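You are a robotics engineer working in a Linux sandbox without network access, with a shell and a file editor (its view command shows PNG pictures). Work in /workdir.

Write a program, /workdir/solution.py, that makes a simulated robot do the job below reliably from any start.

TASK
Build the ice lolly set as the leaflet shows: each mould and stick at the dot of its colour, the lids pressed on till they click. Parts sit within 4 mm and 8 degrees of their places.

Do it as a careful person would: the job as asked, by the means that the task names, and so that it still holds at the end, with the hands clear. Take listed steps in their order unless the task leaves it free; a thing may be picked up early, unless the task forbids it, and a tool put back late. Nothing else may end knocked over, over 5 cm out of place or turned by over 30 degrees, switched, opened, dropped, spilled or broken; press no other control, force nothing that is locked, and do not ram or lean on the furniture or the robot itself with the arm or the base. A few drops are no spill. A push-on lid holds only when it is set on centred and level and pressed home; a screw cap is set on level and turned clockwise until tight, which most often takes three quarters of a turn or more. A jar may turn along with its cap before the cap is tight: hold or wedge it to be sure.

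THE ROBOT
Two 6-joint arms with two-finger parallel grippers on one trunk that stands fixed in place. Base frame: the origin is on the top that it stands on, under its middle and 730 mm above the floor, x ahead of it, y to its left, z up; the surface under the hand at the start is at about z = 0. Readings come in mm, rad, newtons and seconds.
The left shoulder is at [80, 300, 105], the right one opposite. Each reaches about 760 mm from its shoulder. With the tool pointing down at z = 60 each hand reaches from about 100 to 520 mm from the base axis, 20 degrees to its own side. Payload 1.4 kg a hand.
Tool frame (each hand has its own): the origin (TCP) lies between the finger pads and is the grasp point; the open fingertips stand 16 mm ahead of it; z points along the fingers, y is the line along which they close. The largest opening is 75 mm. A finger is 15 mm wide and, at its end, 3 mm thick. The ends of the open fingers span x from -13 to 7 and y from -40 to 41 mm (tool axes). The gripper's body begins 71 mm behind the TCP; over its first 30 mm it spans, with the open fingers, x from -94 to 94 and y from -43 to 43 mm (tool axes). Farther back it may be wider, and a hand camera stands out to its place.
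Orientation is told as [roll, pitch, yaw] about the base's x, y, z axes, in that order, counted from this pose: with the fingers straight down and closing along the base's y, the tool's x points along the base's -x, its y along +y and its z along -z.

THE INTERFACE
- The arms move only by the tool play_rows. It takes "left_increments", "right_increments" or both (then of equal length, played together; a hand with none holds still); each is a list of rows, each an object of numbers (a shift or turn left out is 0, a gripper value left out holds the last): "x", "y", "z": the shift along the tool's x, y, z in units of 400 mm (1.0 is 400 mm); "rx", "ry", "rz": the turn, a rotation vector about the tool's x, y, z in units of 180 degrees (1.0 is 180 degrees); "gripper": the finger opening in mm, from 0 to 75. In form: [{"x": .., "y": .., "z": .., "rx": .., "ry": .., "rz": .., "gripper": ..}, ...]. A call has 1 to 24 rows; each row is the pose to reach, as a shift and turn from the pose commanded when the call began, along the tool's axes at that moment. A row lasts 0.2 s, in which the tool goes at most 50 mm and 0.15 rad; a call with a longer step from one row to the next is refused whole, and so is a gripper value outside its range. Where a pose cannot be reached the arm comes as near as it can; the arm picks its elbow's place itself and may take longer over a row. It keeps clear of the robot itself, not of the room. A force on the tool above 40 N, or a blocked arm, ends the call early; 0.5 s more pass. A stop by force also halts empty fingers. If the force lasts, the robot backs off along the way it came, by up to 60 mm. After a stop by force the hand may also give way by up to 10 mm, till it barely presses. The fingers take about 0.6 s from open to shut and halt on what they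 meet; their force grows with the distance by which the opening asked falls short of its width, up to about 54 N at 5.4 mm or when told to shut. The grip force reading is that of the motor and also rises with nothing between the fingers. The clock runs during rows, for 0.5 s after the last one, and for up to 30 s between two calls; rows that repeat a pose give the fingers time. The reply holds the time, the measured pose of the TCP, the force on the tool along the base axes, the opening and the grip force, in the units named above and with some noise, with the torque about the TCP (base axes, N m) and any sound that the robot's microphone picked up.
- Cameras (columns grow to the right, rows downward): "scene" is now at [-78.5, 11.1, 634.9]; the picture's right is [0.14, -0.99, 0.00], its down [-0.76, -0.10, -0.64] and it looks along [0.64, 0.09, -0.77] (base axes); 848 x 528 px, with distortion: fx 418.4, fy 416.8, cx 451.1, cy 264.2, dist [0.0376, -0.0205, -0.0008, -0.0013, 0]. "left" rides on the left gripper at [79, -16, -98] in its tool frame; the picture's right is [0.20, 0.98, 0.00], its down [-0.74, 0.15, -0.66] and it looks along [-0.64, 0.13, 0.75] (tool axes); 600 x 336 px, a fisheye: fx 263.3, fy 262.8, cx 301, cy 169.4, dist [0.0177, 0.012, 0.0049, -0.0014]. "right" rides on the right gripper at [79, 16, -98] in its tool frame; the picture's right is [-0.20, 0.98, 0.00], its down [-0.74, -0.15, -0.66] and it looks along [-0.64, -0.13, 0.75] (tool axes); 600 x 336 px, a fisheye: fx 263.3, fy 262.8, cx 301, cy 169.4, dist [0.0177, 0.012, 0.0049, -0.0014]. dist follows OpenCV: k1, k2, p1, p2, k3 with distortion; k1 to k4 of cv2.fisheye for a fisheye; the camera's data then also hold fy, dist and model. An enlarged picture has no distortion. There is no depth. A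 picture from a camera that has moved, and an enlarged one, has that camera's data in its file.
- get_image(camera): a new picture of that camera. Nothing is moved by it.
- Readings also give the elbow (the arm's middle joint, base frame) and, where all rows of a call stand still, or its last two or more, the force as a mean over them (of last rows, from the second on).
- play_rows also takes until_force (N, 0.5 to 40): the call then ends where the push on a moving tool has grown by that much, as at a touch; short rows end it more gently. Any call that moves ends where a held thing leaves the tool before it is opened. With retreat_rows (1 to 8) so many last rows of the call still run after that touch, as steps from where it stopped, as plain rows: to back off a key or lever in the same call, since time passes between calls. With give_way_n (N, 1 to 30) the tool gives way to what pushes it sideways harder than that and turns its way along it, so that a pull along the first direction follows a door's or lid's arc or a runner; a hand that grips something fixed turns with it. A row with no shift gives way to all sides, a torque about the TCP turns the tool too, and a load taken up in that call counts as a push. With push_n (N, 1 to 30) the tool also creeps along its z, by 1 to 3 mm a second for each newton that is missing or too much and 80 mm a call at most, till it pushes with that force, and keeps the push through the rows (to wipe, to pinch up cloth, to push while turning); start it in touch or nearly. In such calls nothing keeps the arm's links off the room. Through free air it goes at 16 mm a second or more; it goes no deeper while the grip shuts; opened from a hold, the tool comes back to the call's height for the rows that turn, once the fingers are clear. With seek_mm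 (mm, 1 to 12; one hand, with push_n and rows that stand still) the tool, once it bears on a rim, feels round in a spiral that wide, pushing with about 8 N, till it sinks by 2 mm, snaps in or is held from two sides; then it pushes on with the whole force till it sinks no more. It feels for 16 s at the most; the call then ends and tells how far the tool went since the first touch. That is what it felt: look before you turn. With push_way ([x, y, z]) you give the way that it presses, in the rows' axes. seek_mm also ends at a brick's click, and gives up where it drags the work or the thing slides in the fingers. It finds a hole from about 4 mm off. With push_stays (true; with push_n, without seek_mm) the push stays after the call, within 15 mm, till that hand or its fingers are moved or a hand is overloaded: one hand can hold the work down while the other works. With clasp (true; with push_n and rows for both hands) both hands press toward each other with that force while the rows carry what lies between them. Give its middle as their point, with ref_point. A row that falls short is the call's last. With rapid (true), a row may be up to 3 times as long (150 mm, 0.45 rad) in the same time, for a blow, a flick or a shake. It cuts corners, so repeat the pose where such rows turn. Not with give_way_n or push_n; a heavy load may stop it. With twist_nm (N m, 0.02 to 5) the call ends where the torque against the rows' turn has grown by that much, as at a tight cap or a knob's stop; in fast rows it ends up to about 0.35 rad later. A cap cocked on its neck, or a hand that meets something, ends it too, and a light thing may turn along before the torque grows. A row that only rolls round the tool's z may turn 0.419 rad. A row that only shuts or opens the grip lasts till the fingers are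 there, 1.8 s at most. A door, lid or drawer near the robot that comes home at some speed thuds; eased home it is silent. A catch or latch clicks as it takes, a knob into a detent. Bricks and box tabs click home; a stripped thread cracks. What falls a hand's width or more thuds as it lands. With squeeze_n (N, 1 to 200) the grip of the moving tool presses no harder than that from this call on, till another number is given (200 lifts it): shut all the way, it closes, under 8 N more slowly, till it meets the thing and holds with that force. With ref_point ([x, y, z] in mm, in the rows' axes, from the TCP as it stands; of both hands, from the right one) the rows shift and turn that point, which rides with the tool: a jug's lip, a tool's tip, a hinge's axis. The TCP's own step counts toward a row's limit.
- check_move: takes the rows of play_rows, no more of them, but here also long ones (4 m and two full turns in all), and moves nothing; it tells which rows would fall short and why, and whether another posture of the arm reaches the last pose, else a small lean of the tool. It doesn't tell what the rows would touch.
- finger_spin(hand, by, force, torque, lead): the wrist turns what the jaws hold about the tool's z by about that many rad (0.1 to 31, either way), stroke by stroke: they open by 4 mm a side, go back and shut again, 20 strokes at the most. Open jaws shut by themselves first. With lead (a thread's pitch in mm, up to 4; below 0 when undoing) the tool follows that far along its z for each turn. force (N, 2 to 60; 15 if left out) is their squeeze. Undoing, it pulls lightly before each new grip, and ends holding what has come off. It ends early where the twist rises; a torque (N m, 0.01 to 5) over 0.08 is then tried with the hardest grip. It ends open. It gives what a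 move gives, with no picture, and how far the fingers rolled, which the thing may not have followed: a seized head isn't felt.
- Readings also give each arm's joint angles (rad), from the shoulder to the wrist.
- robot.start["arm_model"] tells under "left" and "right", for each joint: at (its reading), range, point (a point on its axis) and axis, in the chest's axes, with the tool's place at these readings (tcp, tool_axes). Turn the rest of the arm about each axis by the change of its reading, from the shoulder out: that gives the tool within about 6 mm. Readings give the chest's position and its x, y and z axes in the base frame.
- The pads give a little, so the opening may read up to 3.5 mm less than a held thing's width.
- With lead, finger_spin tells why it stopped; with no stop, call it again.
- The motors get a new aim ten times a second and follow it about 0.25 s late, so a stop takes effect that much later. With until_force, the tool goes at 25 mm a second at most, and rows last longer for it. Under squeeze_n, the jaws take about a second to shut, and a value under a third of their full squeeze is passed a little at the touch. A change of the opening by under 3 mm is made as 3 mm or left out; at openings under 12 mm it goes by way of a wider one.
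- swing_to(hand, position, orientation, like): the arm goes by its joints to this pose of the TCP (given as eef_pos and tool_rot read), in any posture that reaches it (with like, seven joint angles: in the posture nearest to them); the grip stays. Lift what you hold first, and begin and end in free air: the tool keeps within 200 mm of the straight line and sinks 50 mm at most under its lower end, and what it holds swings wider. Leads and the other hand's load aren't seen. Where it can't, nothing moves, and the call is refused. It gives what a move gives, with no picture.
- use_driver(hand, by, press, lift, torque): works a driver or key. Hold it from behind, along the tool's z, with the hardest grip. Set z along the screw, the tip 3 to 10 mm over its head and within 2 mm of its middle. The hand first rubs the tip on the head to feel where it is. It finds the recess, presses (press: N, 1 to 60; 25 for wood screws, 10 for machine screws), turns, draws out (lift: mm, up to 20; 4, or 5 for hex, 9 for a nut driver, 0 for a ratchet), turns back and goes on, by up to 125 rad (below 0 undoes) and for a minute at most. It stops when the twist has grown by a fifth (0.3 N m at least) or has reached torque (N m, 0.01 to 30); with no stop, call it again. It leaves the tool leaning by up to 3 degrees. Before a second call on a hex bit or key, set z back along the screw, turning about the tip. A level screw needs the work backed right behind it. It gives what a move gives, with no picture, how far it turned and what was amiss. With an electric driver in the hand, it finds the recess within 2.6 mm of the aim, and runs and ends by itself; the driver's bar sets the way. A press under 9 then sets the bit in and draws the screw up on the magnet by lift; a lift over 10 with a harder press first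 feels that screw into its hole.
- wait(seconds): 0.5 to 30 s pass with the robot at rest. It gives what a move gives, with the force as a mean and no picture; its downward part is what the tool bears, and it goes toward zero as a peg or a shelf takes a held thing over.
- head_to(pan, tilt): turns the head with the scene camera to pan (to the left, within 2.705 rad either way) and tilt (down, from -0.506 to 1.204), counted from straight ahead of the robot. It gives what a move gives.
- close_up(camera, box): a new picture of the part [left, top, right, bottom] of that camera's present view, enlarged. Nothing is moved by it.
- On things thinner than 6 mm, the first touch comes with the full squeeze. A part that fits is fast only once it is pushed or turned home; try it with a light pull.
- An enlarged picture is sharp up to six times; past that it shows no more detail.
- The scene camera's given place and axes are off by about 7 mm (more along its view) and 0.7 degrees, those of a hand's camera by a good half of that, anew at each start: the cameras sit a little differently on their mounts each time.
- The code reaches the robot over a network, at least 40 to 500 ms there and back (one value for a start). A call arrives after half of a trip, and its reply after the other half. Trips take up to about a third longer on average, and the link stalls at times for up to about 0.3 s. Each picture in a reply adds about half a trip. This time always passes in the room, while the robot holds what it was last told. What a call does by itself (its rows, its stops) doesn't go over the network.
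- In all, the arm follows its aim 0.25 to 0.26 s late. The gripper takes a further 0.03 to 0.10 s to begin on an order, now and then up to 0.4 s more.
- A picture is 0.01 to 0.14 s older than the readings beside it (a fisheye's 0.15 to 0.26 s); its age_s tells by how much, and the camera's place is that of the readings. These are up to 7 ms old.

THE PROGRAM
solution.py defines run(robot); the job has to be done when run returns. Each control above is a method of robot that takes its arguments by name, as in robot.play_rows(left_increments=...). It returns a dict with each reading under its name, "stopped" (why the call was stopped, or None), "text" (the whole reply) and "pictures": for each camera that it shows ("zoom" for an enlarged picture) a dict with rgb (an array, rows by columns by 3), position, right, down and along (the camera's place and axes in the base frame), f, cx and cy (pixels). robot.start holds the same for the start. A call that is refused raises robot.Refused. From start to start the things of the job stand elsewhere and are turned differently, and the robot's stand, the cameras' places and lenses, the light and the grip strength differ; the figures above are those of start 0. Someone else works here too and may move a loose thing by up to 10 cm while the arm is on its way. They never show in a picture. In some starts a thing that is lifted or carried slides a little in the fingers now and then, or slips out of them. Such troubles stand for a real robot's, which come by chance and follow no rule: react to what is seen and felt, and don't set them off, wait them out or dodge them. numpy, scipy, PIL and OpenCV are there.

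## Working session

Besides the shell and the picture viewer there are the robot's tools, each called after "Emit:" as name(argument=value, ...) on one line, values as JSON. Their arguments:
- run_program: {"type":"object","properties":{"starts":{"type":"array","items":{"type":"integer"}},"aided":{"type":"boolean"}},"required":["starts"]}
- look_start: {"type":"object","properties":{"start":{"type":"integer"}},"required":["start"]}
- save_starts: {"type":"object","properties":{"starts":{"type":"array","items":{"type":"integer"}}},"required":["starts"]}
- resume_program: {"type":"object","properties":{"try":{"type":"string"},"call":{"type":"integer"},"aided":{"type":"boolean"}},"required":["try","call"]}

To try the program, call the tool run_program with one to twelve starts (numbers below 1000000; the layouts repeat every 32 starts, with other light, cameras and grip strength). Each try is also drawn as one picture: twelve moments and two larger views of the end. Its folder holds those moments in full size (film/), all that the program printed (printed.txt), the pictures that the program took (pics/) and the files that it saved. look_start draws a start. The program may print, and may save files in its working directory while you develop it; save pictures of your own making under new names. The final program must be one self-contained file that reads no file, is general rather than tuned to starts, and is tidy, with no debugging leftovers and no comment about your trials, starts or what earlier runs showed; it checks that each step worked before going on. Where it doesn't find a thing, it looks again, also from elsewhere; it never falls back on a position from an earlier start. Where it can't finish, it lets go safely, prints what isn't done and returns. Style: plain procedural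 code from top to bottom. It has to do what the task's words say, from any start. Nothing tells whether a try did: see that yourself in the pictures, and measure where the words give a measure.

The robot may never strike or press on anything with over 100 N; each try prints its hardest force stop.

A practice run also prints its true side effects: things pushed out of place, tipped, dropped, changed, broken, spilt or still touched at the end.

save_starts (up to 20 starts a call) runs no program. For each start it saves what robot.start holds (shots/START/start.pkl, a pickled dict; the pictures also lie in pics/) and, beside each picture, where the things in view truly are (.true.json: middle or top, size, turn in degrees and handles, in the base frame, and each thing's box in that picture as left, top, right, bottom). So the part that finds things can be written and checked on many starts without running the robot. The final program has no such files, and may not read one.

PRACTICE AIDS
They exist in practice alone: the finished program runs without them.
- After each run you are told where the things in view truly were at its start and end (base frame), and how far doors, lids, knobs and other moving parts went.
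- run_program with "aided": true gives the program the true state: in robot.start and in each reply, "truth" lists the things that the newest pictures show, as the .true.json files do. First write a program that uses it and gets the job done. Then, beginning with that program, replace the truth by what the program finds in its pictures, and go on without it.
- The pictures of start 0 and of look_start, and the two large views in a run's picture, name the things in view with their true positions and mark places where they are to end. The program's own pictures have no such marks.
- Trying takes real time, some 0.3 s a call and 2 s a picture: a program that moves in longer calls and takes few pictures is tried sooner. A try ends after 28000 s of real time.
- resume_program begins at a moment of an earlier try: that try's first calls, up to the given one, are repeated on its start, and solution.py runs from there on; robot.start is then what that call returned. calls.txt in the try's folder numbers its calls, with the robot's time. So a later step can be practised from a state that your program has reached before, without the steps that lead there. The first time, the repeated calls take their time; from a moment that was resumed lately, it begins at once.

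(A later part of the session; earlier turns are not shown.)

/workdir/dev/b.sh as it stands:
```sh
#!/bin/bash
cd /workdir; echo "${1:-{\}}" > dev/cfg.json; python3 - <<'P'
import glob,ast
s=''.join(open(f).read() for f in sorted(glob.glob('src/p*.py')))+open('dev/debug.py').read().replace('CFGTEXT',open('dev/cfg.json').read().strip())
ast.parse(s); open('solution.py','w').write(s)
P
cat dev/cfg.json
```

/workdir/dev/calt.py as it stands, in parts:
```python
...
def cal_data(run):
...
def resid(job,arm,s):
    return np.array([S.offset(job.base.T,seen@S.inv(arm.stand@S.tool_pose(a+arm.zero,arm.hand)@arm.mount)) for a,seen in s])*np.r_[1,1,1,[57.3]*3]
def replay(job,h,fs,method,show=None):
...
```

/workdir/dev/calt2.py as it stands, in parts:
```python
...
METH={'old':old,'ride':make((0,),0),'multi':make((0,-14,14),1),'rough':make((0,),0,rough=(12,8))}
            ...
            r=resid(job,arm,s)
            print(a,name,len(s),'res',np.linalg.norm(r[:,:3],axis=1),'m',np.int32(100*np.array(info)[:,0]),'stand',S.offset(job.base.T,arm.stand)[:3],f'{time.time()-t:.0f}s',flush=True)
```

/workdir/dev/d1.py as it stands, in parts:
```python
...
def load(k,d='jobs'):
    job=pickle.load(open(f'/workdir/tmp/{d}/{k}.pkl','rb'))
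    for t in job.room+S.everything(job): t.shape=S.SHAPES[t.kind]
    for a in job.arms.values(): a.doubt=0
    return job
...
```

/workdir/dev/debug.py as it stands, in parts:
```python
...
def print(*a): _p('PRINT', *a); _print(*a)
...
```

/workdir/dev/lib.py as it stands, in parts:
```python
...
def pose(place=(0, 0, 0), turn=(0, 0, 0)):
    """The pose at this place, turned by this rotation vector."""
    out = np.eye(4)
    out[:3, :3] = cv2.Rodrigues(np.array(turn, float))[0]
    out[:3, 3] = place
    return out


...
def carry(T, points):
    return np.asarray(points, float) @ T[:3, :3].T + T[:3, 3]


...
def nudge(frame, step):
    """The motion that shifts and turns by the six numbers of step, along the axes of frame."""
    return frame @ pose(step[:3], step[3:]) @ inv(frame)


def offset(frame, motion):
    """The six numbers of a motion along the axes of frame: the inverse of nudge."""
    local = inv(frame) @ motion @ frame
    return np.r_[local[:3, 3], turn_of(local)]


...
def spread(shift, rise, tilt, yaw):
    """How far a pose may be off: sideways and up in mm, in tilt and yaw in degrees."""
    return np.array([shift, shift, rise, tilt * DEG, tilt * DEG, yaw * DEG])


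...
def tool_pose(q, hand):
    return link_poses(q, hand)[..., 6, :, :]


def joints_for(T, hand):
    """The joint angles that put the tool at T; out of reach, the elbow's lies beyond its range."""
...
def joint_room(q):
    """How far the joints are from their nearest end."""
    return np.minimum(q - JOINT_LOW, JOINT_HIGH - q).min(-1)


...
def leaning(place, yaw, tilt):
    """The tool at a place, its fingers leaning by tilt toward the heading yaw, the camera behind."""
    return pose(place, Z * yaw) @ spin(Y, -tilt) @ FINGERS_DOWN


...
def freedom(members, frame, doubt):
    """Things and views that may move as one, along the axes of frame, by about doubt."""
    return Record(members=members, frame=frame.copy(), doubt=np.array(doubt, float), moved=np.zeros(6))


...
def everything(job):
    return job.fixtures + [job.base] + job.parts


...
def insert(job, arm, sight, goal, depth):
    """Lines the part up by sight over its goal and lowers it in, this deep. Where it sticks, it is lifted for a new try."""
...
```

View /workdir/tmp/a.png

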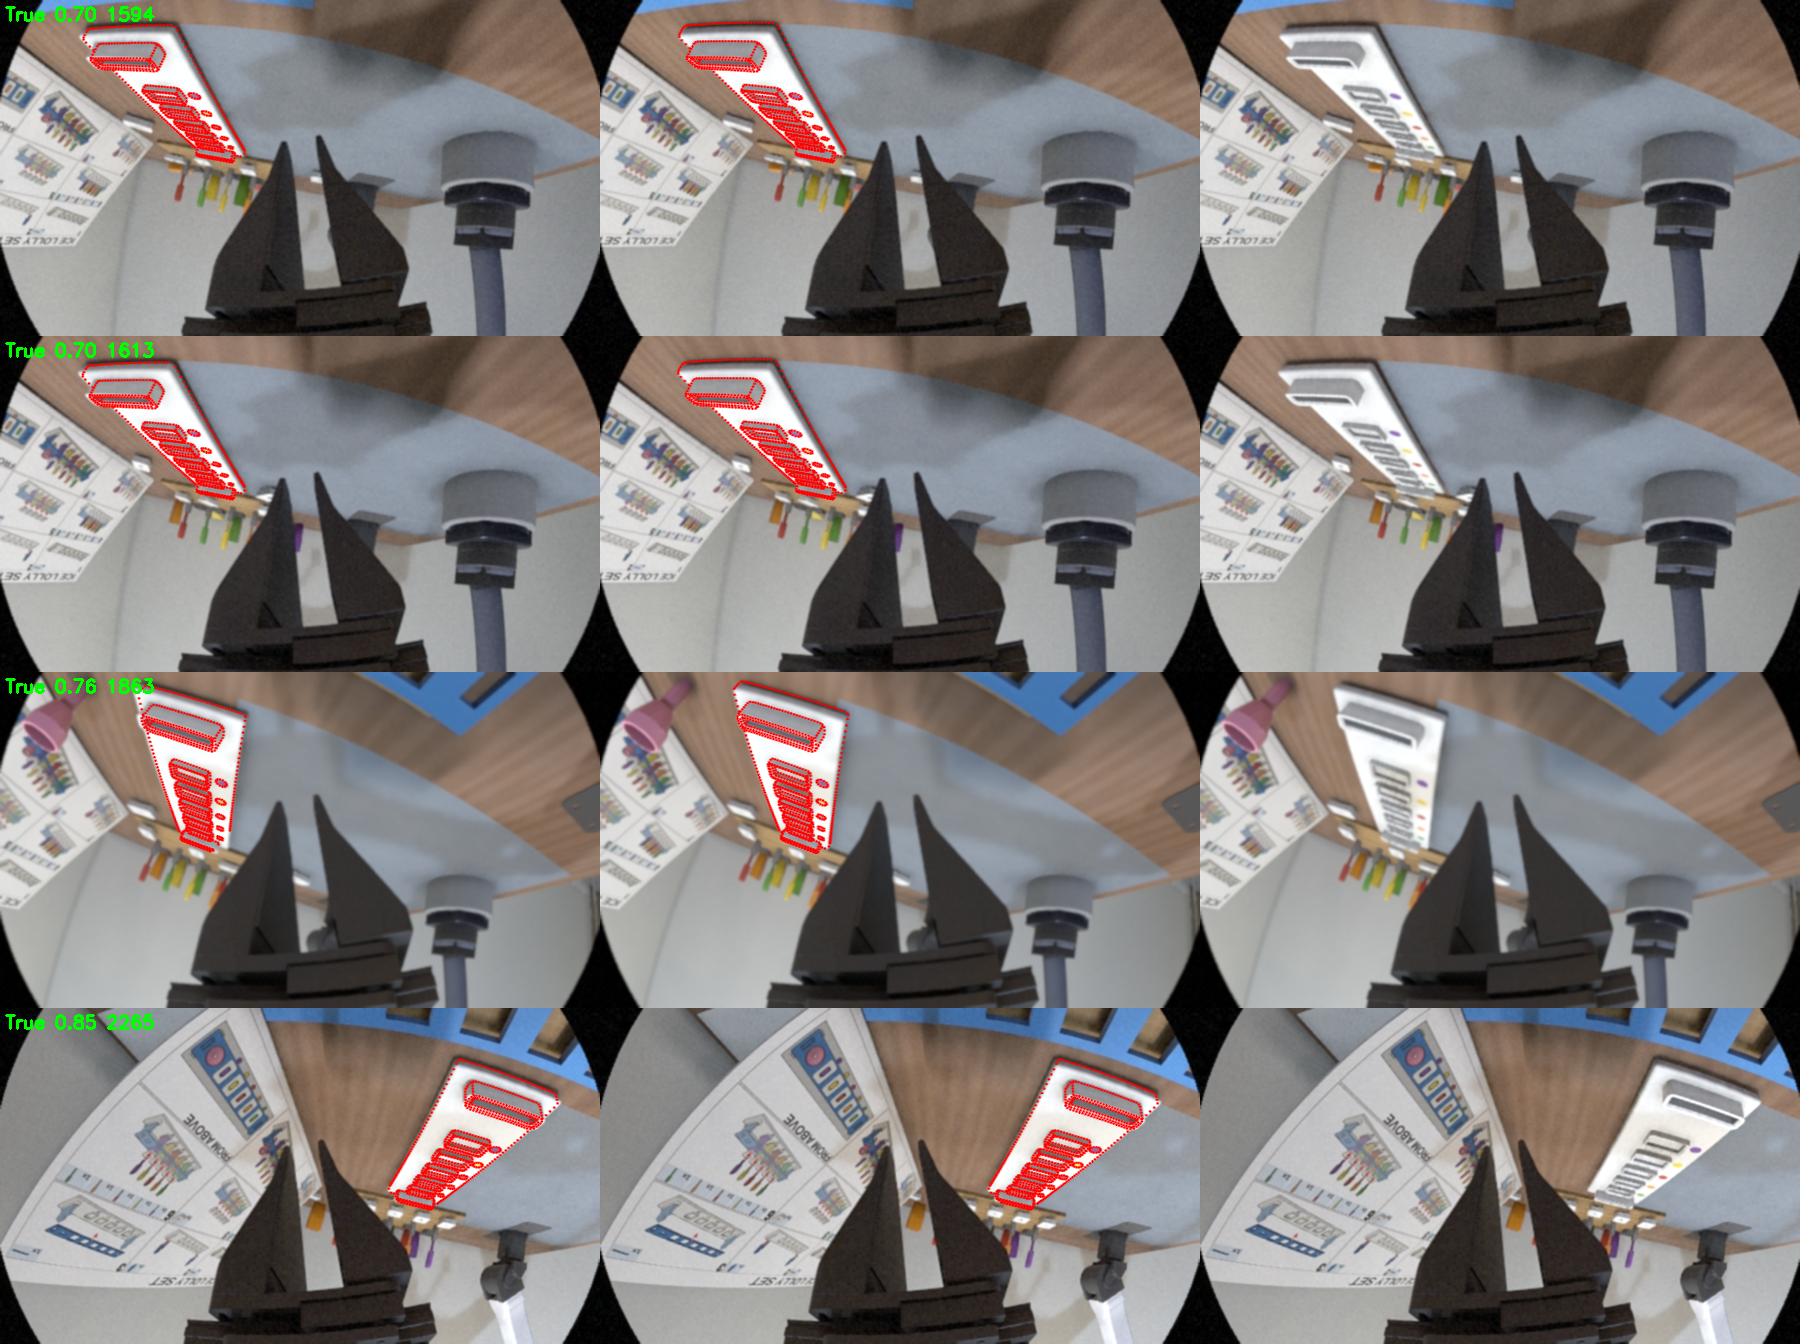

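```bash
cd /workdir; cat > dev/calt5.py <<'E'
import sys; sys.path.insert(0,'/workdir/dev')
from emu import *
from scipy.optimize import least_squares
D={}; [D.update(pickle.load(open(f'/workdir/tmp/cal{i}.pkl','rb'))) for i in(0,1)]
def fit(s,B,told,h,stand=(1.5,.5,.1,.35),loss='soft_l1',fs=2,drop=None,mnt=3):
    doubt=np.r_[np.full(6,.04),S.spread(mnt,mnt,.35,.35),S.spread(*stand)]
    A=np.array([a for a,_ in s])
    def model(x): return x[:6],told@S.pose(x[6:9],x[9:12]),S.nudge(B,x[12:])
    def offs(x):
        z,m,st=model(x); C=st@S.tool_pose(A+z,h)@m
        return np.array([S.offset(B,seen@S.inv(c)) for (_,seen),c in zip(s,C)])
    w=np.ones(len(s))
    f=lambda x:np.r_[(w[:,None]*offs(x)/S.spread(.5,.5,.25,.15)).ravel(),x/doubt]
    x=least_squares(f,np.zeros(18),x_scale=doubt,loss=loss,f_scale=fs).x
    if drop:
        w=1/(1+(np.linalg.norm(offs(x)[:,:3],axis=1)/drop)**2)
        x=least_squares(f,x,x_scale=doubt,loss=loss,f_scale=fs).x
    return model(x),offs(x)
def tcp(m,B,h):
    T=np.array([S.leaning(S.carry(B,(x,y,90)),yaw,.3) for x in(-100,100) for y in(-80,40) for yaw in(-.8,0,.8)])
    return T,S.joints_for(T,h)
if __name__=='__main__':
  rows=[]
  for (run,h,name),(s,info,r,B,told,q) in D.items():
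    if name!='rough' or (run,h,'old') not in D: continue
    good=[x for x,e in zip(s,r) if np.linalg.norm(e[:3])<2.5]
    ref,_=fit(good,B,told,h); _,Q=tcp(ref,B,h); Q=Q[S.joint_room(Q)>-.3]
    P=lambda m:(m[2]@S.tool_pose(Q+m[0],h))[:,:3,3]
    row=[]
    for m in(fit(D[run,h,'old'][0],B,told,h)[0],fit(s,B,told,h)[0],fit(s,B,told,h,drop=2.5)[0],fit(good,B,told,h,stand=(6,.5,.2,.7))[0]):
        row+=[np.linalg.norm(P(m)-P(ref),axis=1).mean(),np.linalg.norm(S.inv(m[1])[:3,3]-S.inv(ref[1])[:3,3])]
    rows.append(row)
    if max(row)>1.5: print(run,h,np.array(row))
  rows=np.array(rows); print(len(rows)); np.set_printoptions(precision=2); print(np.percentile(rows,(50,90,100),axis=0))
E
export OMP_NUM_THREADS=1 OPENBLAS_NUM_THREADS=1 NOBUILD=1; time python3 dev/calt5.py
```

```text
059_start155 right [1.5 2.2 0.  0.  0.2 0.2 0.5 0.5]
064_start182 right [1.6 2.2 0.8 1.2 0.3 0.2 0.6 0.6]
065_start201 left [0.9 0.7 1.6 1.2 0.4 0.3 0.6 0.5]
065_start208 right [1.6 2.  0.5 0.7 0.2 0.2 0.7 0.5]
067_start195 left [2.1 1.8 0.  0.  0.  0.  0.3 0.3]
067_start219 right [0.  0.  1.3 1.8 0.2 0.  0.6 0.6]
059_start154 right [1.6 1.7 0.9 1.4 0.3 0.3 0.7 0.7]
065_start200 left [2.4 2.2 2.4 2.2 0.2 0.2 0.9 0.7]
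065_start212 right [1.7 1.2 1.5 0.8 0.8 0.8 0.6 0.4]
92
[[0.08 0.07 0.   0.   0.18 0.13 0.5  0.4 ]
 [1.17 1.24 0.89 1.14 0.35 0.39 0.77 0.72]
 [2.42 2.2  2.4  2.19 1.22 1.42 1.08 1.09]]
real	0m55.151s
user	0m54.640s
sys	0m0.054s
```

```bash
cd /workdir; cp -r src src_bak12; python3 - <<'E'
import sys; sys.path.insert(0,'dev'); from rep import rep
rep('p6','''    """The joints' zeros, the camera's mount and the arm's stand that explain where its camera was seen to be."""
    doubt = np.r_[np.full(6, 0.04), spread(3, 3, 0.35, 0.35), spread(1.5, 0.5, 0.1, 0.35)]

    def misfit(x):
        arm.zero, arm.mount, arm.stand = x[:6], arm.told_mount @ pose(x[6:9], x[9:12]), nudge(job.base.T, x[12:])
        cameras = [arm.stand @ tool_pose(angles + arm.zero, arm.hand) @ arm.mount for angles, _ in sightings]
        offs = [offset(job.base.T, seen @ inv(camera)) for (_, seen), camera in zip(sightings, cameras)]
        return np.r_[(offs / spread(0.5, 0.5, 0.25, 0.15)).ravel(), x / doubt]

    misfit(least_squares(misfit, np.zeros(18), x_scale=doubt, loss="soft_l1", f_scale=2).x)
    arm.fix = arm.stand
''','''    """The joints' zeros, the camera's mount and the arm's stand that explain where its camera was seen to be.

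    A sighting that disagrees with the others counts for little.
    """
    doubt = np.r_[np.full(6, 0.04), spread(3, 3, 0.35, 0.35), spread(1.5, 0.5, 0.1, 0.35)]

    def offsets(x):
        arm.zero, arm.mount, arm.stand = x[:6], arm.told_mount @ pose(x[6:9], x[9:12]), nudge(job.base.T, x[12:])
        cameras = [arm.stand @ tool_pose(angles + arm.zero, arm.hand) @ arm.mount for angles, _ in sightings]
        return np.array([offset(job.base.T, seen @ inv(camera)) for (_, seen), camera in zip(sightings, cameras)])

    def misfit(x, trust):
        return np.r_[(trust * offsets(x) / spread(0.5, 0.5, 0.25, 0.15)).ravel(), x / doubt]

    best, trust = np.zeros(18), 1
    for _ in range(2):
        best = least_squares(misfit, best, args=(trust,), x_scale=doubt, loss="soft_l1", f_scale=2).x
        trust = 1 / (1 + (norm(offsets(best)[:, :3], axis=1, keepdims=True) / 2.5) ** 2)
    arm.fix = arm.stand
''')
rep('p6','''        view.T = job.base.T @ inv(seen) @ view.T
        fit([view], [job.base] + dots, [freedom([view], job.base.T, spread(8, 15, 3, 3))], everything(job),
            (6, 4, 3, 2, 1.5, 1, 0.7, 0.5))
''','''        riders = [view] + view.robot
        for rider in riders:
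            rider.T = job.base.T @ inv(seen) @ rider.T
        fit([view], [job.base] + dots, [freedom(riders, job.base.T, spread(8, 15, 3, 3))], everything(job),
            (6, 4, 3, 2, 1.5, 1, 0.7, 0.5), (12, 8))
''')
E
cat > dev/calt6.py <<'E'
import sys; sys.path.insert(0,'/workdir/dev')
from calt2 import *
for a in sys.argv[1:]:
    run,h=a.split(':')
    job,last,_=cal_data(run); t=time.time()
    s,info=replay(job,h,last[h],METH['rough']); arm=job.arms[h]
    r=resid(job,arm,s)
    print(a,len(s),'res',np.linalg.norm(r[:,:3],axis=1),'mount',S.offset(np.eye(4),S.inv(arm.told_mount)@arm.mount)[:3],f'{time.time()-t:.0f}s',flush=True)
E
unset NOBUILD; python3 dev/calt6.py 067_start195:left 059_start154:right 067_start214:right 059_start149:right 067_start219:right 065_start200:left 059_start180:right 065_start201:left
```

```text
067_start195:left 13 res [0.6 0.4 0.6 0.4 0.9 0.3 0.6 0.3 0.8 0.5 0.6 0.5 0.8] mount [ 0.1 -1.3  3.5] 10s
059_start154:right 8 res [0.6 0.9 6.4 0.7 1.9 1.9 1.7 0.5] mount [-1.3  1.2  9.4] 5s
067_start214:right 8 res [ 0.6  2.9  0.4 11.7  1.1  0.4  0.7  0.2] mount [-1.3  0.1  0.9] 5s
059_start149:right 13 res [0.5 2.  0.4 0.4 1.4 0.5 1.  0.3 0.9 0.9 0.8 0.4 0.5] mount [-2.1  2.9 -8.6] 10s
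067_start219:right 10 res [ 0.2 18.  11.9  0.4  0.8  0.6  0.7  0.7  1.1  1. ] mount [0.4 2.  9.7] 6s
065_start200:left 8 res [0.7 0.6 0.4 6.2 0.9 0.5 0.9 0.2] mount [ 1.8  1.5 -5.7] 4s
059_start180:right 8 res [ 0.7 13.8 10.5  0.5  1.2  0.4  1.4  2.1] mount [ 1.6 -5.5 -4.6] 4s
065_start201:left 8 res [1.7 4.7 0.3 4.5 0.4 0.5 0.5 0.9] mount [ 7.   0.6 -5.6] 4s
```

```bash
cd /workdir; dev/b.sh '{"keep":1}'; df -h /workdir | tail -1
```

```text
{"keep":1}
/dev/vda        252G   48G   34G  59% /
```

Emit:
run_program(starts=[223,224,225,226,227,228,229,230,231,232,233,234])

```text
start 223: the program ran to its end; ended at 1114 s after 907 calls; force stops 0; side effects: none; picture: runs/068_start223/film.png
truly, at the start (base frame, mm): lolly stand base middle [325.0, 51.0, 13.0], turned -82.0 degrees; end frame middle [370.0, -266.0, 43.0], turned 0.0 degrees; end frame middle [435.0, -266.0, 43.0], turned 0.0 degrees; mould deck middle [340.0, -170.0, 24.0], turned 0.0 degrees; lolly mould middle [314.0, 474.0, 38.0], turned -62.0 degrees; lolly stick middle [393.0, 344.0, 58.0], turned 0.0 degrees; lolly mould middle [428.0, 487.0, 38.0], turned -103.0 degrees; lolly stick middle [287.0, 344.0, 58.0], turned 0.0 degrees; lolly mould middle [286.0, 418.0, 47.0], turned 0.0 degrees; lolly stick middle [449.0, 344.0, 58.0], turned 0.0 degrees; lolly mould middle [394.0, 418.0, 47.0], turned 0.0 degrees; lolly stick middle [341.0, 344.0, 58.0], turned 0.0 degrees; lolly mould middle [214.0, 502.0, 38.0], turned -154.0 degrees; lolly stick middle [233.0, 344.0, 58.0], turned 0.0 degrees; lolly filler middle [476.0, -362.0, 32.0], turned 115.0 degrees; drip lid middle [285.0, 239.0, 17.0], turned -95.0 degrees
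truly, at the end (base frame, mm): lolly stand base middle [325.0, 51.0, 13.0], turned -82.0 degrees; end frame middle [306.0, 181.0, 46.0], turned 98.0 degrees; end frame middle [344.0, -80.0, 46.0], turned 98.0 degrees; mould deck middle [325.0, 51.0, 65.0], turned -82.0 degrees; lolly mould middle [311.0, 150.0, 50.0], turned -82.0 degrees; lolly stick middle [310.0, 150.0, 85.0], turned -81.0 degrees; lolly mould middle [316.0, 111.0, 50.0], turned 98.0 degrees; lolly stick middle [316.0, 111.0, 85.0], turned -82.0 degrees; lolly mould middle [321.0, 71.0, 50.0], turned -82.0 degrees; lolly stick middle [321.0, 71.0, 85.0], turned -82.0 degrees; lolly mould middle [327.0, 31.0, 50.0], turned -82.0 degrees; lolly stick middle [327.0, 32.0, 85.0], turned -82.0 degrees; lolly mould middle [333.0, -9.0, 50.0], turned 98.0 degrees; lolly stick middle [333.0, -8.0, 85.0], turned -82.0 degrees; lolly filler middle [339.0, -49.0, 66.0], turned -144.0 degrees; drip lid middle [333.0, -9.0, 89.0], turned 98.0 degrees
Trying again: the left arm was stopped: out of reach
Trying again: the left arm was stopped: out of reach
The set is built.
seated 19 calls 907 real 1089

start 224: the program ran to its end; ended at 155 s after 105 calls; force stops 0; side effects: none; picture: runs/068_start224/film.png
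truly, at the start (base frame, mm): lolly stand base middle [322.0, 51.0, 13.0], turned -81.0 degrees; end frame middle [370.0, -266.0, 43.0], turned 0.0 degrees; end frame middle [435.0, -266.0, 43.0], turned 0.0 degrees; mould deck middle [340.0, -170.0, 24.0], turned 0.0 degrees; lolly mould middle [379.0, 516.0, 38.0], turned 46.0 degrees; lolly stick middle [393.0, 344.0, 58.0], turned 0.0 degrees; lolly mould middle [540.0, 356.0, 11.0], turned 164.0 degrees; lolly stick middle [287.0, 344.0, 58.0], turned 0.0 degrees; lolly mould middle [295.0, 473.0, 38.0], turned -112.0 degrees; lolly stick middle [449.0, 344.0, 58.0], turned 0.0 degrees; lolly mould middle [394.0, 418.0, 47.0], turned 0.0 degrees; lolly stick middle [341.0, 344.0, 58.0], turned 0.0 degrees; lolly mould middle [208.0, 483.0, 38.0], turned -105.0 degrees; lolly stick middle [233.0, 344.0, 58.0], turned 0.0 degrees; lolly filler middle [392.0, -364.0, 32.0], turned -83.0 degrees; drip lid middle [286.0, 266.0, 17.0], turned 0.0 degrees
truly, at the end (base frame, mm): lolly stand base middle [322.0, 51.0, 13.0], turned -81.0 degrees; end frame middle [370.0, -266.0, 43.0], turned 0.0 degrees; end frame middle [435.0, -266.0, 43.0], turned 0.0 degrees; mould deck middle [340.0, -170.0, 24.0], turned 0.0 degrees; lolly mould middle [379.0, 516.0, 38.0], turned 46.0 degrees; lolly stick middle [393.0, 344.0, 58.0], turned 0.0 degrees; lolly mould middle [540.0, 356.0, 11.0], turned 164.0 degrees; lolly stick middle [287.0, 344.0, 58.0], turned 0.0 degrees; lolly mould middle [295.0, 473.0, 38.0], turned -112.0 degrees; lolly stick middle [449.0, 344.0, 58.0], turned 0.0 degrees; lolly mould middle [394.0, 418.0, 47.0], turned 0.0 degrees; lolly stick middle [341.0, 344.0, 58.0], turned 0.0 degrees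; lolly mould middle [208.0, 483.0, 38.0], turned -105.0 degrees; lolly stick middle [233.0, 344.0, 58.0], turned 0.0 degrees; lolly filler middle [392.0, -364.0, 32.0], turned -83.0 degrees; drip lid middle [286.0, 266.0, 17.0], turned 0.0 degrees
Giving up: the right arm is not where it was sent
The hands are not yet clear: the right arm is not where it was sent
The hands are not yet clear: the right arm is not where it was sent
The hands are not yet clear: the right arm is not where it was sent
Not in place: blue deck, blue frame, blue frame, purple mould, purple stick, yellow mould, yellow stick, red mould, red stick, orange mould, orange stick, green mould, green stick, pink filler, white lid, white lid, white lid, white lid, white lid

start 225: the program ran to its end; ended at 1263 s after 843 calls; force stops 0; side effects: none; picture: runs/068_start225/film.png
truly, at the start (base frame, mm): lolly stand base middle [331.0, 42.0, 13.0], turned -79.0 degrees; end frame middle [370.0, -266.0, 43.0], turned 0.0 degrees; end frame middle [435.0, -266.0, 43.0], turned 0.0 degrees; mould deck middle [340.0, -170.0, 24.0], turned 0.0 degrees; lolly mould middle [360.0, 466.0, 38.0], turned -90.0 degrees; lolly stick middle [393.0, 344.0, 58.0], turned 0.0 degrees; lolly mould middle [527.0, 409.0, 38.0], turned -147.0 degrees; lolly stick middle [287.0, 344.0, 58.0], turned 0.0 degrees; lolly mould middle [280.0, 500.0, 38.0], turned -67.0 degrees; lolly stick middle [449.0, 344.0, 58.0], turned 0.0 degrees; lolly mould middle [394.0, 418.0, 47.0], turned 0.0 degrees; lolly stick middle [341.0, 344.0, 58.0], turned 0.0 degrees; lolly mould middle [233.0, 489.0, 11.0], turned -89.0 degrees; lolly stick middle [233.0, 344.0, 58.0], turned 0.0 degrees; lolly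 filler middle [281.0, -351.0, 32.0], turned 62.0 degrees; drip lid middle [282.0, 291.0, 17.0], turned -12.0 degrees
truly, at the end (base frame, mm): lolly stand base middle [331.0, 42.0, 13.0], turned -79.0 degrees; end frame middle [305.0, 171.0, 46.0], turned 101.0 degrees; end frame middle [357.0, -87.0, 46.0], turned 101.0 degrees; mould deck middle [331.0, 41.0, 65.0], turned -79.0 degrees; lolly mould middle [312.0, 139.0, 50.0], turned 102.0 degrees; lolly stick middle [312.0, 139.0, 85.0], turned -78.0 degrees; lolly mould middle [319.0, 100.0, 50.0], turned 101.0 degrees; lolly stick middle [320.0, 100.0, 85.0], turned -78.0 degrees; lolly mould middle [327.0, 61.0, 50.0], turned -79.0 degrees; lolly stick middle [327.0, 61.0, 85.0], turned -77.0 degrees; lolly mould middle [336.0, 21.0, 50.0], turned -79.0 degrees; lolly stick middle [336.0, 21.0, 85.0], turned -79.0 degrees; lolly mould middle [343.0, -18.0, 50.0], turned 101.0 degrees; lolly stick middle [343.0, -18.0, 85.0], turned -78.0 degrees; lolly filler middle [351.0, -59.0, 66.0], turned -118.0 degrees; drip lid middle [343.0, -18.0, 89.0], turned -79.0 degrees
The set is built.
seated 19 calls 843 real 1137

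start 226: the program ran to its end; ended at 1021 s after 865 calls; force stops 0; side effects: none; picture: runs/068_start226/film.png
truly, at the start (base frame, mm): lolly stand base middle [386.0, -3.0, 13.0], turned -89.0 degrees; end frame middle [410.0, -310.0, 43.0], turned 0.0 degrees; end frame middle [475.0, -311.0, 43.0], turned 0.0 degrees; mould deck middle [380.0, -214.0, 24.0], turned 0.0 degrees; lolly mould middle [390.0, 368.0, 47.0], turned 0.0 degrees; lolly stick middle [443.0, 294.0, 58.0], turned 0.0 degrees; lolly mould middle [535.0, 438.0, 38.0], turned 162.0 degrees; lolly stick middle [337.0, 294.0, 58.0], turned 0.0 degrees; lolly mould middle [366.0, 466.0, 38.0], turned -159.0 degrees; lolly stick middle [499.0, 294.0, 58.0], turned 0.0 degrees; lolly mould middle [441.0, 437.0, 38.0], turned -73.0 degrees; lolly stick middle [391.0, 294.0, 58.0], turned 0.0 degrees; lolly mould middle [228.0, 401.0, 38.0], turned 149.0 degrees; lolly stick middle [283.0, 294.0, 58.0], turned 0.0 degrees; lolly filler middle [192.0, -365.0, 32.0], turned -11.0 degrees; drip lid middle [336.0, 216.0, 17.0], turned 0.0 degrees
truly, at the end (base frame, mm): lolly stand base middle [386.0, -3.0, 13.0], turned -89.0 degrees; end frame middle [384.0, 129.0, 46.0], turned 91.0 degrees; end frame middle [387.0, -135.0, 46.0], turned 91.0 degrees; mould deck middle [385.0, -3.0, 65.0], turned -89.0 degrees; lolly mould middle [384.0, 97.0, 50.0], turned -89.0 degrees; lolly stick middle [383.0, 97.0, 85.0], turned -89.0 degrees; lolly mould middle [385.0, 57.0, 50.0], turned 91.0 degrees; lolly stick middle [384.0, 57.0, 85.0], turned -89.0 degrees; lolly mould middle [384.0, 17.0, 50.0], turned 91.0 degrees; lolly stick middle [384.0, 17.0, 85.0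], turned -89.0 degrees; lolly mould middle [385.0, -23.0, 50.0], turned -89.0 degrees; lolly stick middle [385.0, -23.0, 85.0], turned -90.0 degrees; lolly mould middle [386.0, -63.0, 50.0], turned 91.0 degrees; lolly stick middle [386.0, -64.0, 85.0], turned -90.0 degrees; lolly filler middle [386.0, -105.0, 66.0], turned -101.0 degrees; drip lid middle [385.0, -23.0, 89.0], turned -89.0 degrees
The set is built.
seated 19 calls 865 real 1009

start 227: the program ran to its end; ended at 933 s after 842 calls; force stops 0; side effects: none; picture: runs/068_start227/film.png
truly, at the start (base frame, mm): lolly stand base middle [373.0, -4.0, 13.0], turned -93.0 degrees; end frame middle [371.0, -357.0, 43.0], turned -18.0 degrees; end frame middle [433.0, -377.0, 43.0], turned -18.0 degrees; mould deck middle [372.0, -256.0, 24.0], turned -18.0 degrees; lolly mould middle [390.0, 368.0, 47.0], turned 0.0 degrees; lolly stick middle [443.0, 294.0, 58.0], turned 0.0 degrees; lolly mould middle [593.0, 366.0, 38.0], turned -46.0 degrees; lolly stick middle [337.0, 294.0, 58.0], turned 0.0 degrees; lolly mould middle [355.0, 467.0, 38.0], turned -18.0 degrees; lolly stick middle [499.0, 294.0, 58.0], turned 0.0 degrees; lolly mould middle [444.0, 368.0, 47.0], turned 0.0 degrees; lolly stick middle [391.0, 294.0, 58.0], turned 0.0 degrees; lolly mould middle [289.0, 431.0, 38.0], turned -36.0 degrees; lolly stick middle [283.0, 294.0, 58.0], turned 0.0 degrees; lolly filler middle [653.0, -282.0, 32.0], turned -179.0 degrees; drip lid middle [336.0, 216.0, 17.0], turned 0.0 degrees
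truly, at the end (base frame, mm): lolly stand base middle [373.0, -4.0, 13.0], turned -93.0 degrees; end frame middle [366.0, -136.0, 46.0], turned -93.0 degrees; end frame middle [380.0, 128.0, 46.0], turned 87.0 degrees; mould deck middle [374.0, -4.0, 65.0], turned -93.0 degrees; lolly mould middle [379.0, 96.0, 50.0], turned -93.0 degrees; lolly stick middle [379.0, 95.0, 85.0], turned -92.0 degrees; lolly mould middle [377.0, 56.0, 50.0], turned -93.0 degrees; lolly stick middle [377.0, 56.0, 85.0], turned -92.0 degrees; lolly mould middle [375.0, 16.0, 50.0], turned -93.0 degrees; lolly stick middle [375.0, 16.0, 85.0], turned -92.0 degrees; lolly mould middle [373.0, -24.0, 50.0], turned -93.0 degrees; lolly stick middle [373.0, -25.0, 85.0], turned -92.0 degrees; lolly mould middle [371.0, -64.0, 50.0], turned -93.0 degrees; lolly stick middle [371.0, -64.0, 85.0], turned -92.0 degrees; lolly filler middle [369.0, -106.0, 66.0], turned -120.0 degrees; drip lid middle [371.0, -64.0, 89.0], turned -92.0 degrees
Trying again: the blue frame is not in its place
Trying again: the red mould lies badly in the fingers
The set is built.
seated 19 calls 842 real 1028

start 228: the program ran to its end; ended at 849 s after 810 calls; force stops 0; side effects: none; picture: runs/068_start228/film.png
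truly, at the start (base frame, mm): lolly stand base middle [382.0, -1.0, 13.0], turned -92.0 degrees; end frame middle [379.0, -353.0, 43.0], turned -17.0 degrees; end frame middle [441.0, -372.0, 43.0], turned -17.0 degrees; mould deck middle [379.0, -252.0, 24.0], turned -17.0 degrees; lolly mould middle [390.0, 368.0, 47.0], turned 0.0 degrees; lolly stick middle [443.0, 294.0, 58.0], turned 0.0 degrees; lolly mould middle [505.0, 421.0, 38.0], turned -13.0 degrees; lolly stick middle [337.0, 294.0, 58.0], turned 0.0 degrees; lolly mould middle [336.0, 368.0, 47.0], turned 0.0 degrees; lolly stick middle [499.0, 294.0, 58.0], turned 0.0 degrees; lolly mould middle [444.0, 368.0, 47.0], turned 0.0 degrees; lolly stick middle [391.0, 294.0, 58.0], turned 0.0 degrees; lolly mould middle [241.0, 352.0, 38.0], turned -10.0 degrees; lolly stick middle [283.0, 294.0, 58.0], turned 0.0 degrees; lolly filler middle [474.0, -90.0, 32.0], turned 110.0 degrees; drip lid middle [336.0, 216.0, 17.0], turned 0.0 degrees
truly, at the end (base frame, mm): lolly stand base middle [382.0, -1.0, 13.0], turned -92.0 degrees; end frame middle [388.0, 131.0, 46.0], turned 88.0 degrees; end frame middle [376.0, -133.0, 46.0], turned 88.0 degrees; mould deck middle [383.0, -1.0, 65.0], turned -92.0 degrees; lolly mould middle [387.0, 98.0, 50.0], turned -92.0 degrees; lolly stick middle [387.0, 98.0, 85.0], turned -92.0 degrees; lolly mould middle [385.0, 59.0, 50.0], turned -92.0 degrees; lolly stick middle [386.0, 58.0, 85.0], turned -91.0 degrees; lolly mould middle [384.0, 19.0, 50.0], turned -92.0 degrees; lolly stick middle [384.0, 19.0, 85.0], turned -91.0 degrees; lolly mould middle [382.0, -21.0, 50.0], turned -92.0 degrees; lolly stick middle [382.0, -21.0, 85.0], turned -92.0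 degrees; lolly mould middle [380.0, -61.0, 50.0], turned -92.0 degrees; lolly stick middle [381.0, -61.0, 85.0], turned -91.0 degrees; lolly filler middle [379.0, -103.0, 66.0], turned 94.0 degrees; drip lid middle [380.0, -61.0, 89.0], turned -91.0 degrees
The set is built.
seated 19 calls 810 real 945

start 229: the program ran to its end; ended at 1015 s after 819 calls; force stops 0; side effects: none; picture: runs/068_start229/film.png
truly, at the start (base frame, mm): lolly stand base middle [379.0, -19.0, 13.0], turned -97.0 degrees; end frame middle [387.0, -332.0, 43.0], turned -3.0 degrees; end frame middle [452.0, -336.0, 43.0], turned -3.0 degrees; mould deck middle [363.0, -235.0, 24.0], turned -3.0 degrees; lolly mould middle [388.0, 436.0, 38.0], turned -54.0 degrees; lolly stick middle [443.0, 294.0, 58.0], turned 0.0 degrees; lolly mould middle [519.0, 438.0, 19.0], turned 11.0 degrees; lolly stick middle [337.0, 294.0, 58.0], turned 0.0 degrees; lolly mould middle [336.0, 368.0, 47.0], turned 0.0 degrees; lolly stick middle [499.0, 294.0, 58.0], turned 0.0 degrees; lolly mould middle [444.0, 368.0, 47.0], turned 0.0 degrees; lolly stick middle [391.0, 294.0, 58.0], turned 0.0 degrees; lolly mould middle [220.0, 347.0, 38.0], turned -8.0 degrees; lolly stick middle [283.0, 294.0, 58.0], turned 0.0 degrees; lolly filler middle [483.0, -59.0, 32.0], turned 13.0 degrees; drip lid middle [336.0, 216.0, 17.0], turned 0.0 degrees
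truly, at the end (base frame, mm): lolly stand base middle [379.0, -19.0, 13.0], turned -97.0 degrees; end frame middle [395.0, 113.0, 46.0], turned 83.0 degrees; end frame middle [363.0, -150.0, 46.0], turned 83.0 degrees; mould deck middle [380.0, -19.0, 65.0], turned -97.0 degrees; lolly mould middle [392.0, 79.0, 50.0], turned 83.0 degrees; lolly stick middle [392.0, 80.0, 85.0], turned -97.0 degrees; lolly mould middle [387.0, 40.0, 50.0], turned -97.0 degrees; lolly stick middle [387.0, 39.0, 85.0], turned -97.0 degrees; lolly mould middle [382.0, 0.0, 50.0], turned -97.0 degrees; lolly stick middle [382.0, 0.0, 85.0], turned -96.0 degrees; lolly mould middle [377.0, -40.0, 50.0], turned -97.0 degrees; lolly stick middle [377.0, -40.0, 85.0], turned -96.0 degrees; lolly mould middle [372.0, -79.0, 50.0], turned -97.0 degrees; lolly stick middle [372.0, -79.0, 85.0], turned -96.0 degrees; lolly filler middle [368.0, -120.0, 66.0], turned -3.0 degrees; drip lid middle [377.0, -40.0, 89.0], turned -98.0 degrees
The set is built.
seated 19 calls 819 real 1047

start 230: the program ran to its end; ended at 1117 s after 805 calls; force stops 0; side effects: none; picture: runs/068_start230/film.png
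truly, at the start (base frame, mm): lolly stand base middle [329.0, 48.0, 13.0], turned -90.0 degrees; end frame middle [370.0, -266.0, 43.0], turned 0.0 degrees; end frame middle [435.0, -266.0, 43.0], turned 0.0 degrees; mould deck middle [340.0, -170.0, 24.0], turned 0.0 degrees; lolly mould middle [340.0, 418.0, 47.0], turned 0.0 degrees; lolly stick middle [393.0, 344.0, 58.0], turned 0.0 degrees; lolly mould middle [490.0, 471.0, 38.0], turned 23.0 degrees; lolly stick middle [287.0, 344.0, 58.0], turned 0.0 degrees; lolly mould middle [305.0, 486.0, 11.0], turned 172.0 degrees; lolly stick middle [449.0, 344.0, 58.0], turned 0.0 degrees; lolly mould middle [372.0, 476.0, 38.0], turned 113.0 degrees; lolly stick middle [341.0, 344.0, 58.0], turned 0.0 degrees; lolly mould middle [157.0, 443.0, 19.0], turned 90.0 degrees; lolly stick middle [233.0, 344.0, 58.0], turned 0.0 degrees; lolly filler middle [393.0, -368.0, 32.0], turned -95.0 degrees; drip lid middle [286.0, 266.0, 17.0], turned 0.0 degrees
truly, at the end (base frame, mm): lolly stand base middle [329.0, 48.0, 13.0], turned -90.0 degrees; end frame middle [330.0, -84.0, 46.0], turned 90.0 degrees; end frame middle [329.0, 180.0, 46.0], turned 90.0 degrees; mould deck middle [330.0, 48.0, 65.0], turned -90.0 degrees; lolly mould middle [330.0, 148.0, 50.0], turned -90.0 degrees; lolly stick middle [330.0, 147.0, 85.0], turned -89.0 degrees; lolly mould middle [330.0, 108.0, 50.0], turned -90.0 degrees; lolly stick middle [330.0, 108.0, 85.0], turned -90.0 degrees; lolly mould middle [330.0, 68.0, 50.0], turned 90.0 degrees; lolly stick middle [330.0, 68.0, 85.0], turned -89.0 degrees; lolly mould middle [330.0, 28.0, 50.0], turned 90.0 degrees; lolly stick middle [331.0, 27.0, 85.0], turned -89.0 degrees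; lolly mould middle [331.0, -12.0, 50.0], turned -90.0 degrees; lolly stick middle [331.0, -12.0, 85.0], turned -88.0 degrees; lolly filler middle [331.0, -54.0, 66.0], turned -8.0 degrees; drip lid middle [330.0, 28.0, 89.0], turned -90.0 degrees
The set is built.
seated 19 calls 805 real 1068

start 231: the program ran to its end; ended at 975 s after 807 calls; force stops 0; side effects: none; picture: runs/068_start231/film.png
truly, at the start (base frame, mm): lolly stand base middle [412.0, 4.0, 13.0], turned -89.0 degrees; end frame middle [401.0, -314.0, 43.0], turned 6.0 degrees; end frame middle [465.0, -307.0, 43.0], turned 6.0 degrees; mould deck middle [361.0, -221.0, 24.0], turned 6.0 degrees; lolly mould middle [392.0, 466.0, 38.0], turned -142.0 degrees; lolly stick middle [430.0, 291.0, 58.0], turned 2.0 degrees; lolly mould middle [567.0, 373.0, 38.0], turned -14.0 degrees; lolly stick middle [324.0, 288.0, 58.0], turned 2.0 degrees; lolly mould middle [312.0, 412.0, 38.0], turned 175.0 degrees; lolly stick middle [486.0, 293.0, 58.0], turned 2.0 degrees; lolly mould middle [429.0, 365.0, 47.0], turned 2.0 degrees; lolly stick middle [378.0, 290.0, 58.0], turned 2.0 degrees; lolly mould middle [238.0, 410.0, 38.0], turned 147.0 degrees; lolly stick middle [270.0, 287.0, 58.0], turned 2.0 degrees; lolly filler middle [346.0, -342.0, 41.0], turned -21.0 degrees; drip lid middle [325.0, 210.0, 17.0], turned 2.0 degrees
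truly, at the end (base frame, mm): lolly stand base middle [412.0, 4.0, 13.0], turned -89.0 degrees; end frame middle [409.0, 136.0, 46.0], turned 91.0 degrees; end frame middle [415.0, -128.0, 46.0], turned 91.0 degrees; mould deck middle [412.0, 4.0, 65.0], turned -89.0 degrees; lolly mould middle [410.0, 103.0, 50.0], turned 91.0 degrees; lolly stick middle [410.0, 103.0, 85.0], turned -88.0 degrees; lolly mould middle [411.0, 63.0, 50.0], turned -89.0 degrees; lolly stick middle [411.0, 63.0, 85.0], turned -88.0 degrees; lolly mould middle [412.0, 23.0, 50.0], turned 91.0 degrees; lolly stick middle [412.0, 23.0, 85.0], turned -88.0 degrees; lolly mould middle [413.0, -17.0, 50.0], turned -89.0 degrees; lolly stick middle [413.0, -17.0, 85.0], turned -88.0 degrees; lolly mould middle [414.0, -57.0, 50.0], turned 91.0 degrees; lolly stick middle [414.0, -57.0, 85.0], turned -89.0 degrees; lolly filler middle [415.0, -99.0, 66.0], turned 152.0 degrees; drip lid middle [413.0, -17.0, 89.0], turned -89.0 degrees
Trying again: the white lid is not where it was
The set is built.
seated 19 calls 807 real 980

start 232: the program ran to its end; ended at 1150 s after 818 calls; force stops 0; side effects: none; picture: runs/068_start232/film.png
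truly, at the start (base frame, mm): lolly stand base middle [330.0, 50.0, 13.0], turned -90.0 degrees; end frame middle [359.0, -290.0, 43.0], turned -5.0 degrees; end frame middle [424.0, -296.0, 43.0], turned -5.0 degrees; mould deck middle [337.0, -192.0, 24.0], turned -5.0 degrees; lolly mould middle [342.0, 437.0, 47.0], turned 0.0 degrees; lolly stick middle [395.0, 364.0, 58.0], turned 0.0 degrees; lolly stick middle [289.0, 363.0, 58.0], turned 0.0 degrees; lolly mould middle [286.0, 509.0, 11.0], turned 84.0 degrees; lolly stick middle [451.0, 364.0, 58.0], turned 0.0 degrees; lolly mould middle [430.0, 508.0, 11.0], turned -87.0 degrees; lolly stick middle [343.0, 363.0, 58.0], turned 0.0 degrees; lolly mould middle [188.0, 473.0, 38.0], turned -23.0 degrees; lolly stick middle [235.0, 363.0, 58.0], turned 0.0 degrees; lolly filler middle [276.0, -359.0, 13.0], turned -161.0 degrees; drip lid middle [253.0, 274.0, 17.0], turned -4.0 degrees; drip lid middle [378.0, 293.0, 17.0], turned -163.0 degrees
truly, at the end (base frame, mm): lolly stand base middle [330.0, 50.0, 13.0], turned -90.0 degrees; end frame middle [330.0, 182.0, 46.0], turned 90.0 degrees; end frame middle [330.0, -82.0, 46.0], turned 90.0 degrees; mould deck middle [331.0, 51.0, 65.0], turned -90.0 degrees; lolly mould middle [331.0, 151.0, 50.0], turned -90.0 degrees; lolly stick middle [331.0, 151.0, 85.0], turned -89.0 degrees; lolly mould middle [331.0, 111.0, 50.0], turned 90.0 degrees; lolly stick middle [331.0, 111.0, 85.0], turned -90.0 degrees; lolly mould middle [331.0, 71.0, 50.0], turned -90.0 degrees; lolly stick middle [331.0, 71.0, 85.0], turned -90.0 degrees; lolly mould middle [331.0, 31.0, 50.0], turned -90.0 degrees; lolly stick middle [332.0, 31.0, 85.0], turned -89.0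 degrees; lolly mould middle [331.0, -9.0, 50.0], turned 90.0 degrees; lolly stick middle [331.0, -9.0, 85.0], turned -90.0 degrees; lolly filler middle [332.0, -51.0, 66.0], turned -6.0 degrees; drip lid middle [331.0, -9.0, 89.0], turned 90.0 degrees
Trying again: the white lid is not where it was
The set is built.
seated 19 calls 818 real 1116

start 233: the program ran to its end; ended at 1230 s after 866 calls; force stops 0; side effects: none; picture: runs/068_start233/film.png
truly, at the start (base frame, mm): lolly stand base middle [380.0, 63.0, 13.0], turned -90.0 degrees; end frame middle [393.0, -276.0, 43.0], turned 7.0 degrees; end frame middle [457.0, -267.0, 43.0], turned 7.0 degrees; mould deck middle [351.0, -184.0, 24.0], turned 7.0 degrees; lolly mould middle [390.0, 418.0, 47.0], turned 0.0 degrees; lolly stick middle [443.0, 344.0, 58.0], turned 0.0 degrees; lolly mould middle [593.0, 417.0, 11.0], turned 171.0 degrees; lolly stick middle [337.0, 344.0, 58.0], turned 0.0 degrees; lolly mould middle [336.0, 418.0, 47.0], turned 0.0 degrees; lolly stick middle [499.0, 344.0, 58.0], turned 0.0 degrees; lolly mould middle [409.0, 481.0, 38.0], turned 116.0 degrees; lolly stick middle [391.0, 344.0, 58.0], turned 0.0 degrees; lolly mould middle [270.0, 468.0, 38.0], turned 128.0 degrees; lolly stick middle [283.0, 344.0, 58.0], turned 0.0 degrees; lolly filler middle [494.0, -55.0, 32.0], turned 151.0 degrees; drip lid middle [336.0, 266.0, 17.0], turned 0.0 degrees
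truly, at the end (base frame, mm): lolly stand base middle [380.0, 63.0, 13.0], turned -90.0 degrees; end frame middle [380.0, 195.0, 46.0], turned 90.0 degrees; end frame middle [379.0, -69.0, 46.0], turned 90.0 degrees; mould deck middle [379.0, 62.0, 65.0], turned -90.0 degrees; lolly mould middle [379.0, 162.0, 50.0], turned -90.0 degrees; lolly stick middle [378.0, 162.0, 85.0], turned -90.0 degrees; lolly mould middle [379.0, 122.0, 50.0], turned 90.0 degrees; lolly stick middle [379.0, 122.0, 85.0], turned -90.0 degrees; lolly mould middle [379.0, 82.0, 50.0], turned -90.0 degrees; lolly stick middle [378.0, 82.0, 85.0], turned -91.0 degrees; lolly mould middle [379.0, 43.0, 50.0], turned 90.0 degrees; lolly stick middle [378.0, 43.0, 85.0], turned -90.0 degrees; lolly mould middle [379.0, 2.0, 50.0], turned 90.0 degrees; lolly stick middle [378.0, 2.0, 85.0], turned -91.0 degrees; lolly filler middle [380.0, -40.0, 66.0], turned 144.0 degrees; drip lid middle [379.0, 43.0, 89.0], turned -91.0 degrees
Trying again: the red mould lies badly in the fingers
Trying again: the left arm cannot reach that far
Trying again: the red stick lies badly in the fingers
The set is built.
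seated 19 calls 866 real 1164

start 234: the program ran to its end; ended at 1029 s after 841 calls; force stops 0; side effects: none; picture: runs/068_start234/film.png
truly, at the start (base frame, mm): lolly stand base middle [378.0, -4.0, 13.0], turned -83.0 degrees; end frame middle [411.0, -310.0, 43.0], turned 1.0 degrees; end frame middle [476.0, -310.0, 43.0], turned 1.0 degrees; mould deck middle [380.0, -215.0, 24.0], turned 1.0 degrees; lolly mould middle [378.0, 460.0, 38.0], turned 137.0 degrees; lolly stick middle [443.0, 294.0, 58.0], turned 0.0 degrees; lolly mould middle [529.0, 453.0, 11.0], turned 70.0 degrees; lolly stick middle [337.0, 294.0, 58.0], turned 0.0 degrees; lolly mould middle [336.0, 368.0, 47.0], turned 0.0 degrees; lolly stick middle [499.0, 294.0, 58.0], turned 0.0 degrees; lolly mould middle [460.0, 457.0, 38.0], turned -44.0 degrees; lolly stick middle [391.0, 294.0, 58.0], turned 0.0 degrees; lolly mould middle [202.0, 411.0, 38.0], turned -154.0 degrees; lolly stick middle [283.0, 294.0, 58.0], turned 0.0 degrees; lolly filler middle [431.0, -418.0, 32.0], turned -8.0 degrees; drip lid middle [336.0, 216.0, 17.0], turned 0.0 degrees
truly, at the end (base frame, mm): lolly stand base middle [378.0, -4.0, 13.0], turned -83.0 degrees; end frame middle [363.0, 127.0, 46.0], turned 96.0 degrees; end frame middle [393.0, -135.0, 46.0], turned 97.0 degrees; mould deck middle [379.0, -4.0, 65.0], turned -83.0 degrees; lolly mould middle [367.0, 95.0, 50.0], turned 97.0 degrees; lolly stick middle [367.0, 95.0, 85.0], turned -83.0 degrees; lolly mould middle [372.0, 55.0, 50.0], turned -84.0 degrees; lolly stick middle [372.0, 55.0, 85.0], turned -84.0 degrees; lolly mould middle [376.0, 15.0, 50.0], turned -84.0 degrees; lolly stick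 middle [376.0, 15.0, 85.0], turned -82.0 degrees; lolly mould middle [380.0, -24.0, 50.0], turned -83.0 degrees; lolly stick middle [380.0, -24.0, 85.0], turned -83.0 degrees; lolly mould middle [385.0, -64.0, 50.0], turned 96.0 degrees; lolly stick middle [385.0, -64.0, 85.0], turned -83.0 degrees; lolly filler middle [390.0, -106.0, 66.0], turned 165.0 degrees; drip lid middle [380.0, -24.0, 89.0], turned -83.0 degrees
The set is built.
seated 19 calls 841 real 1032
```

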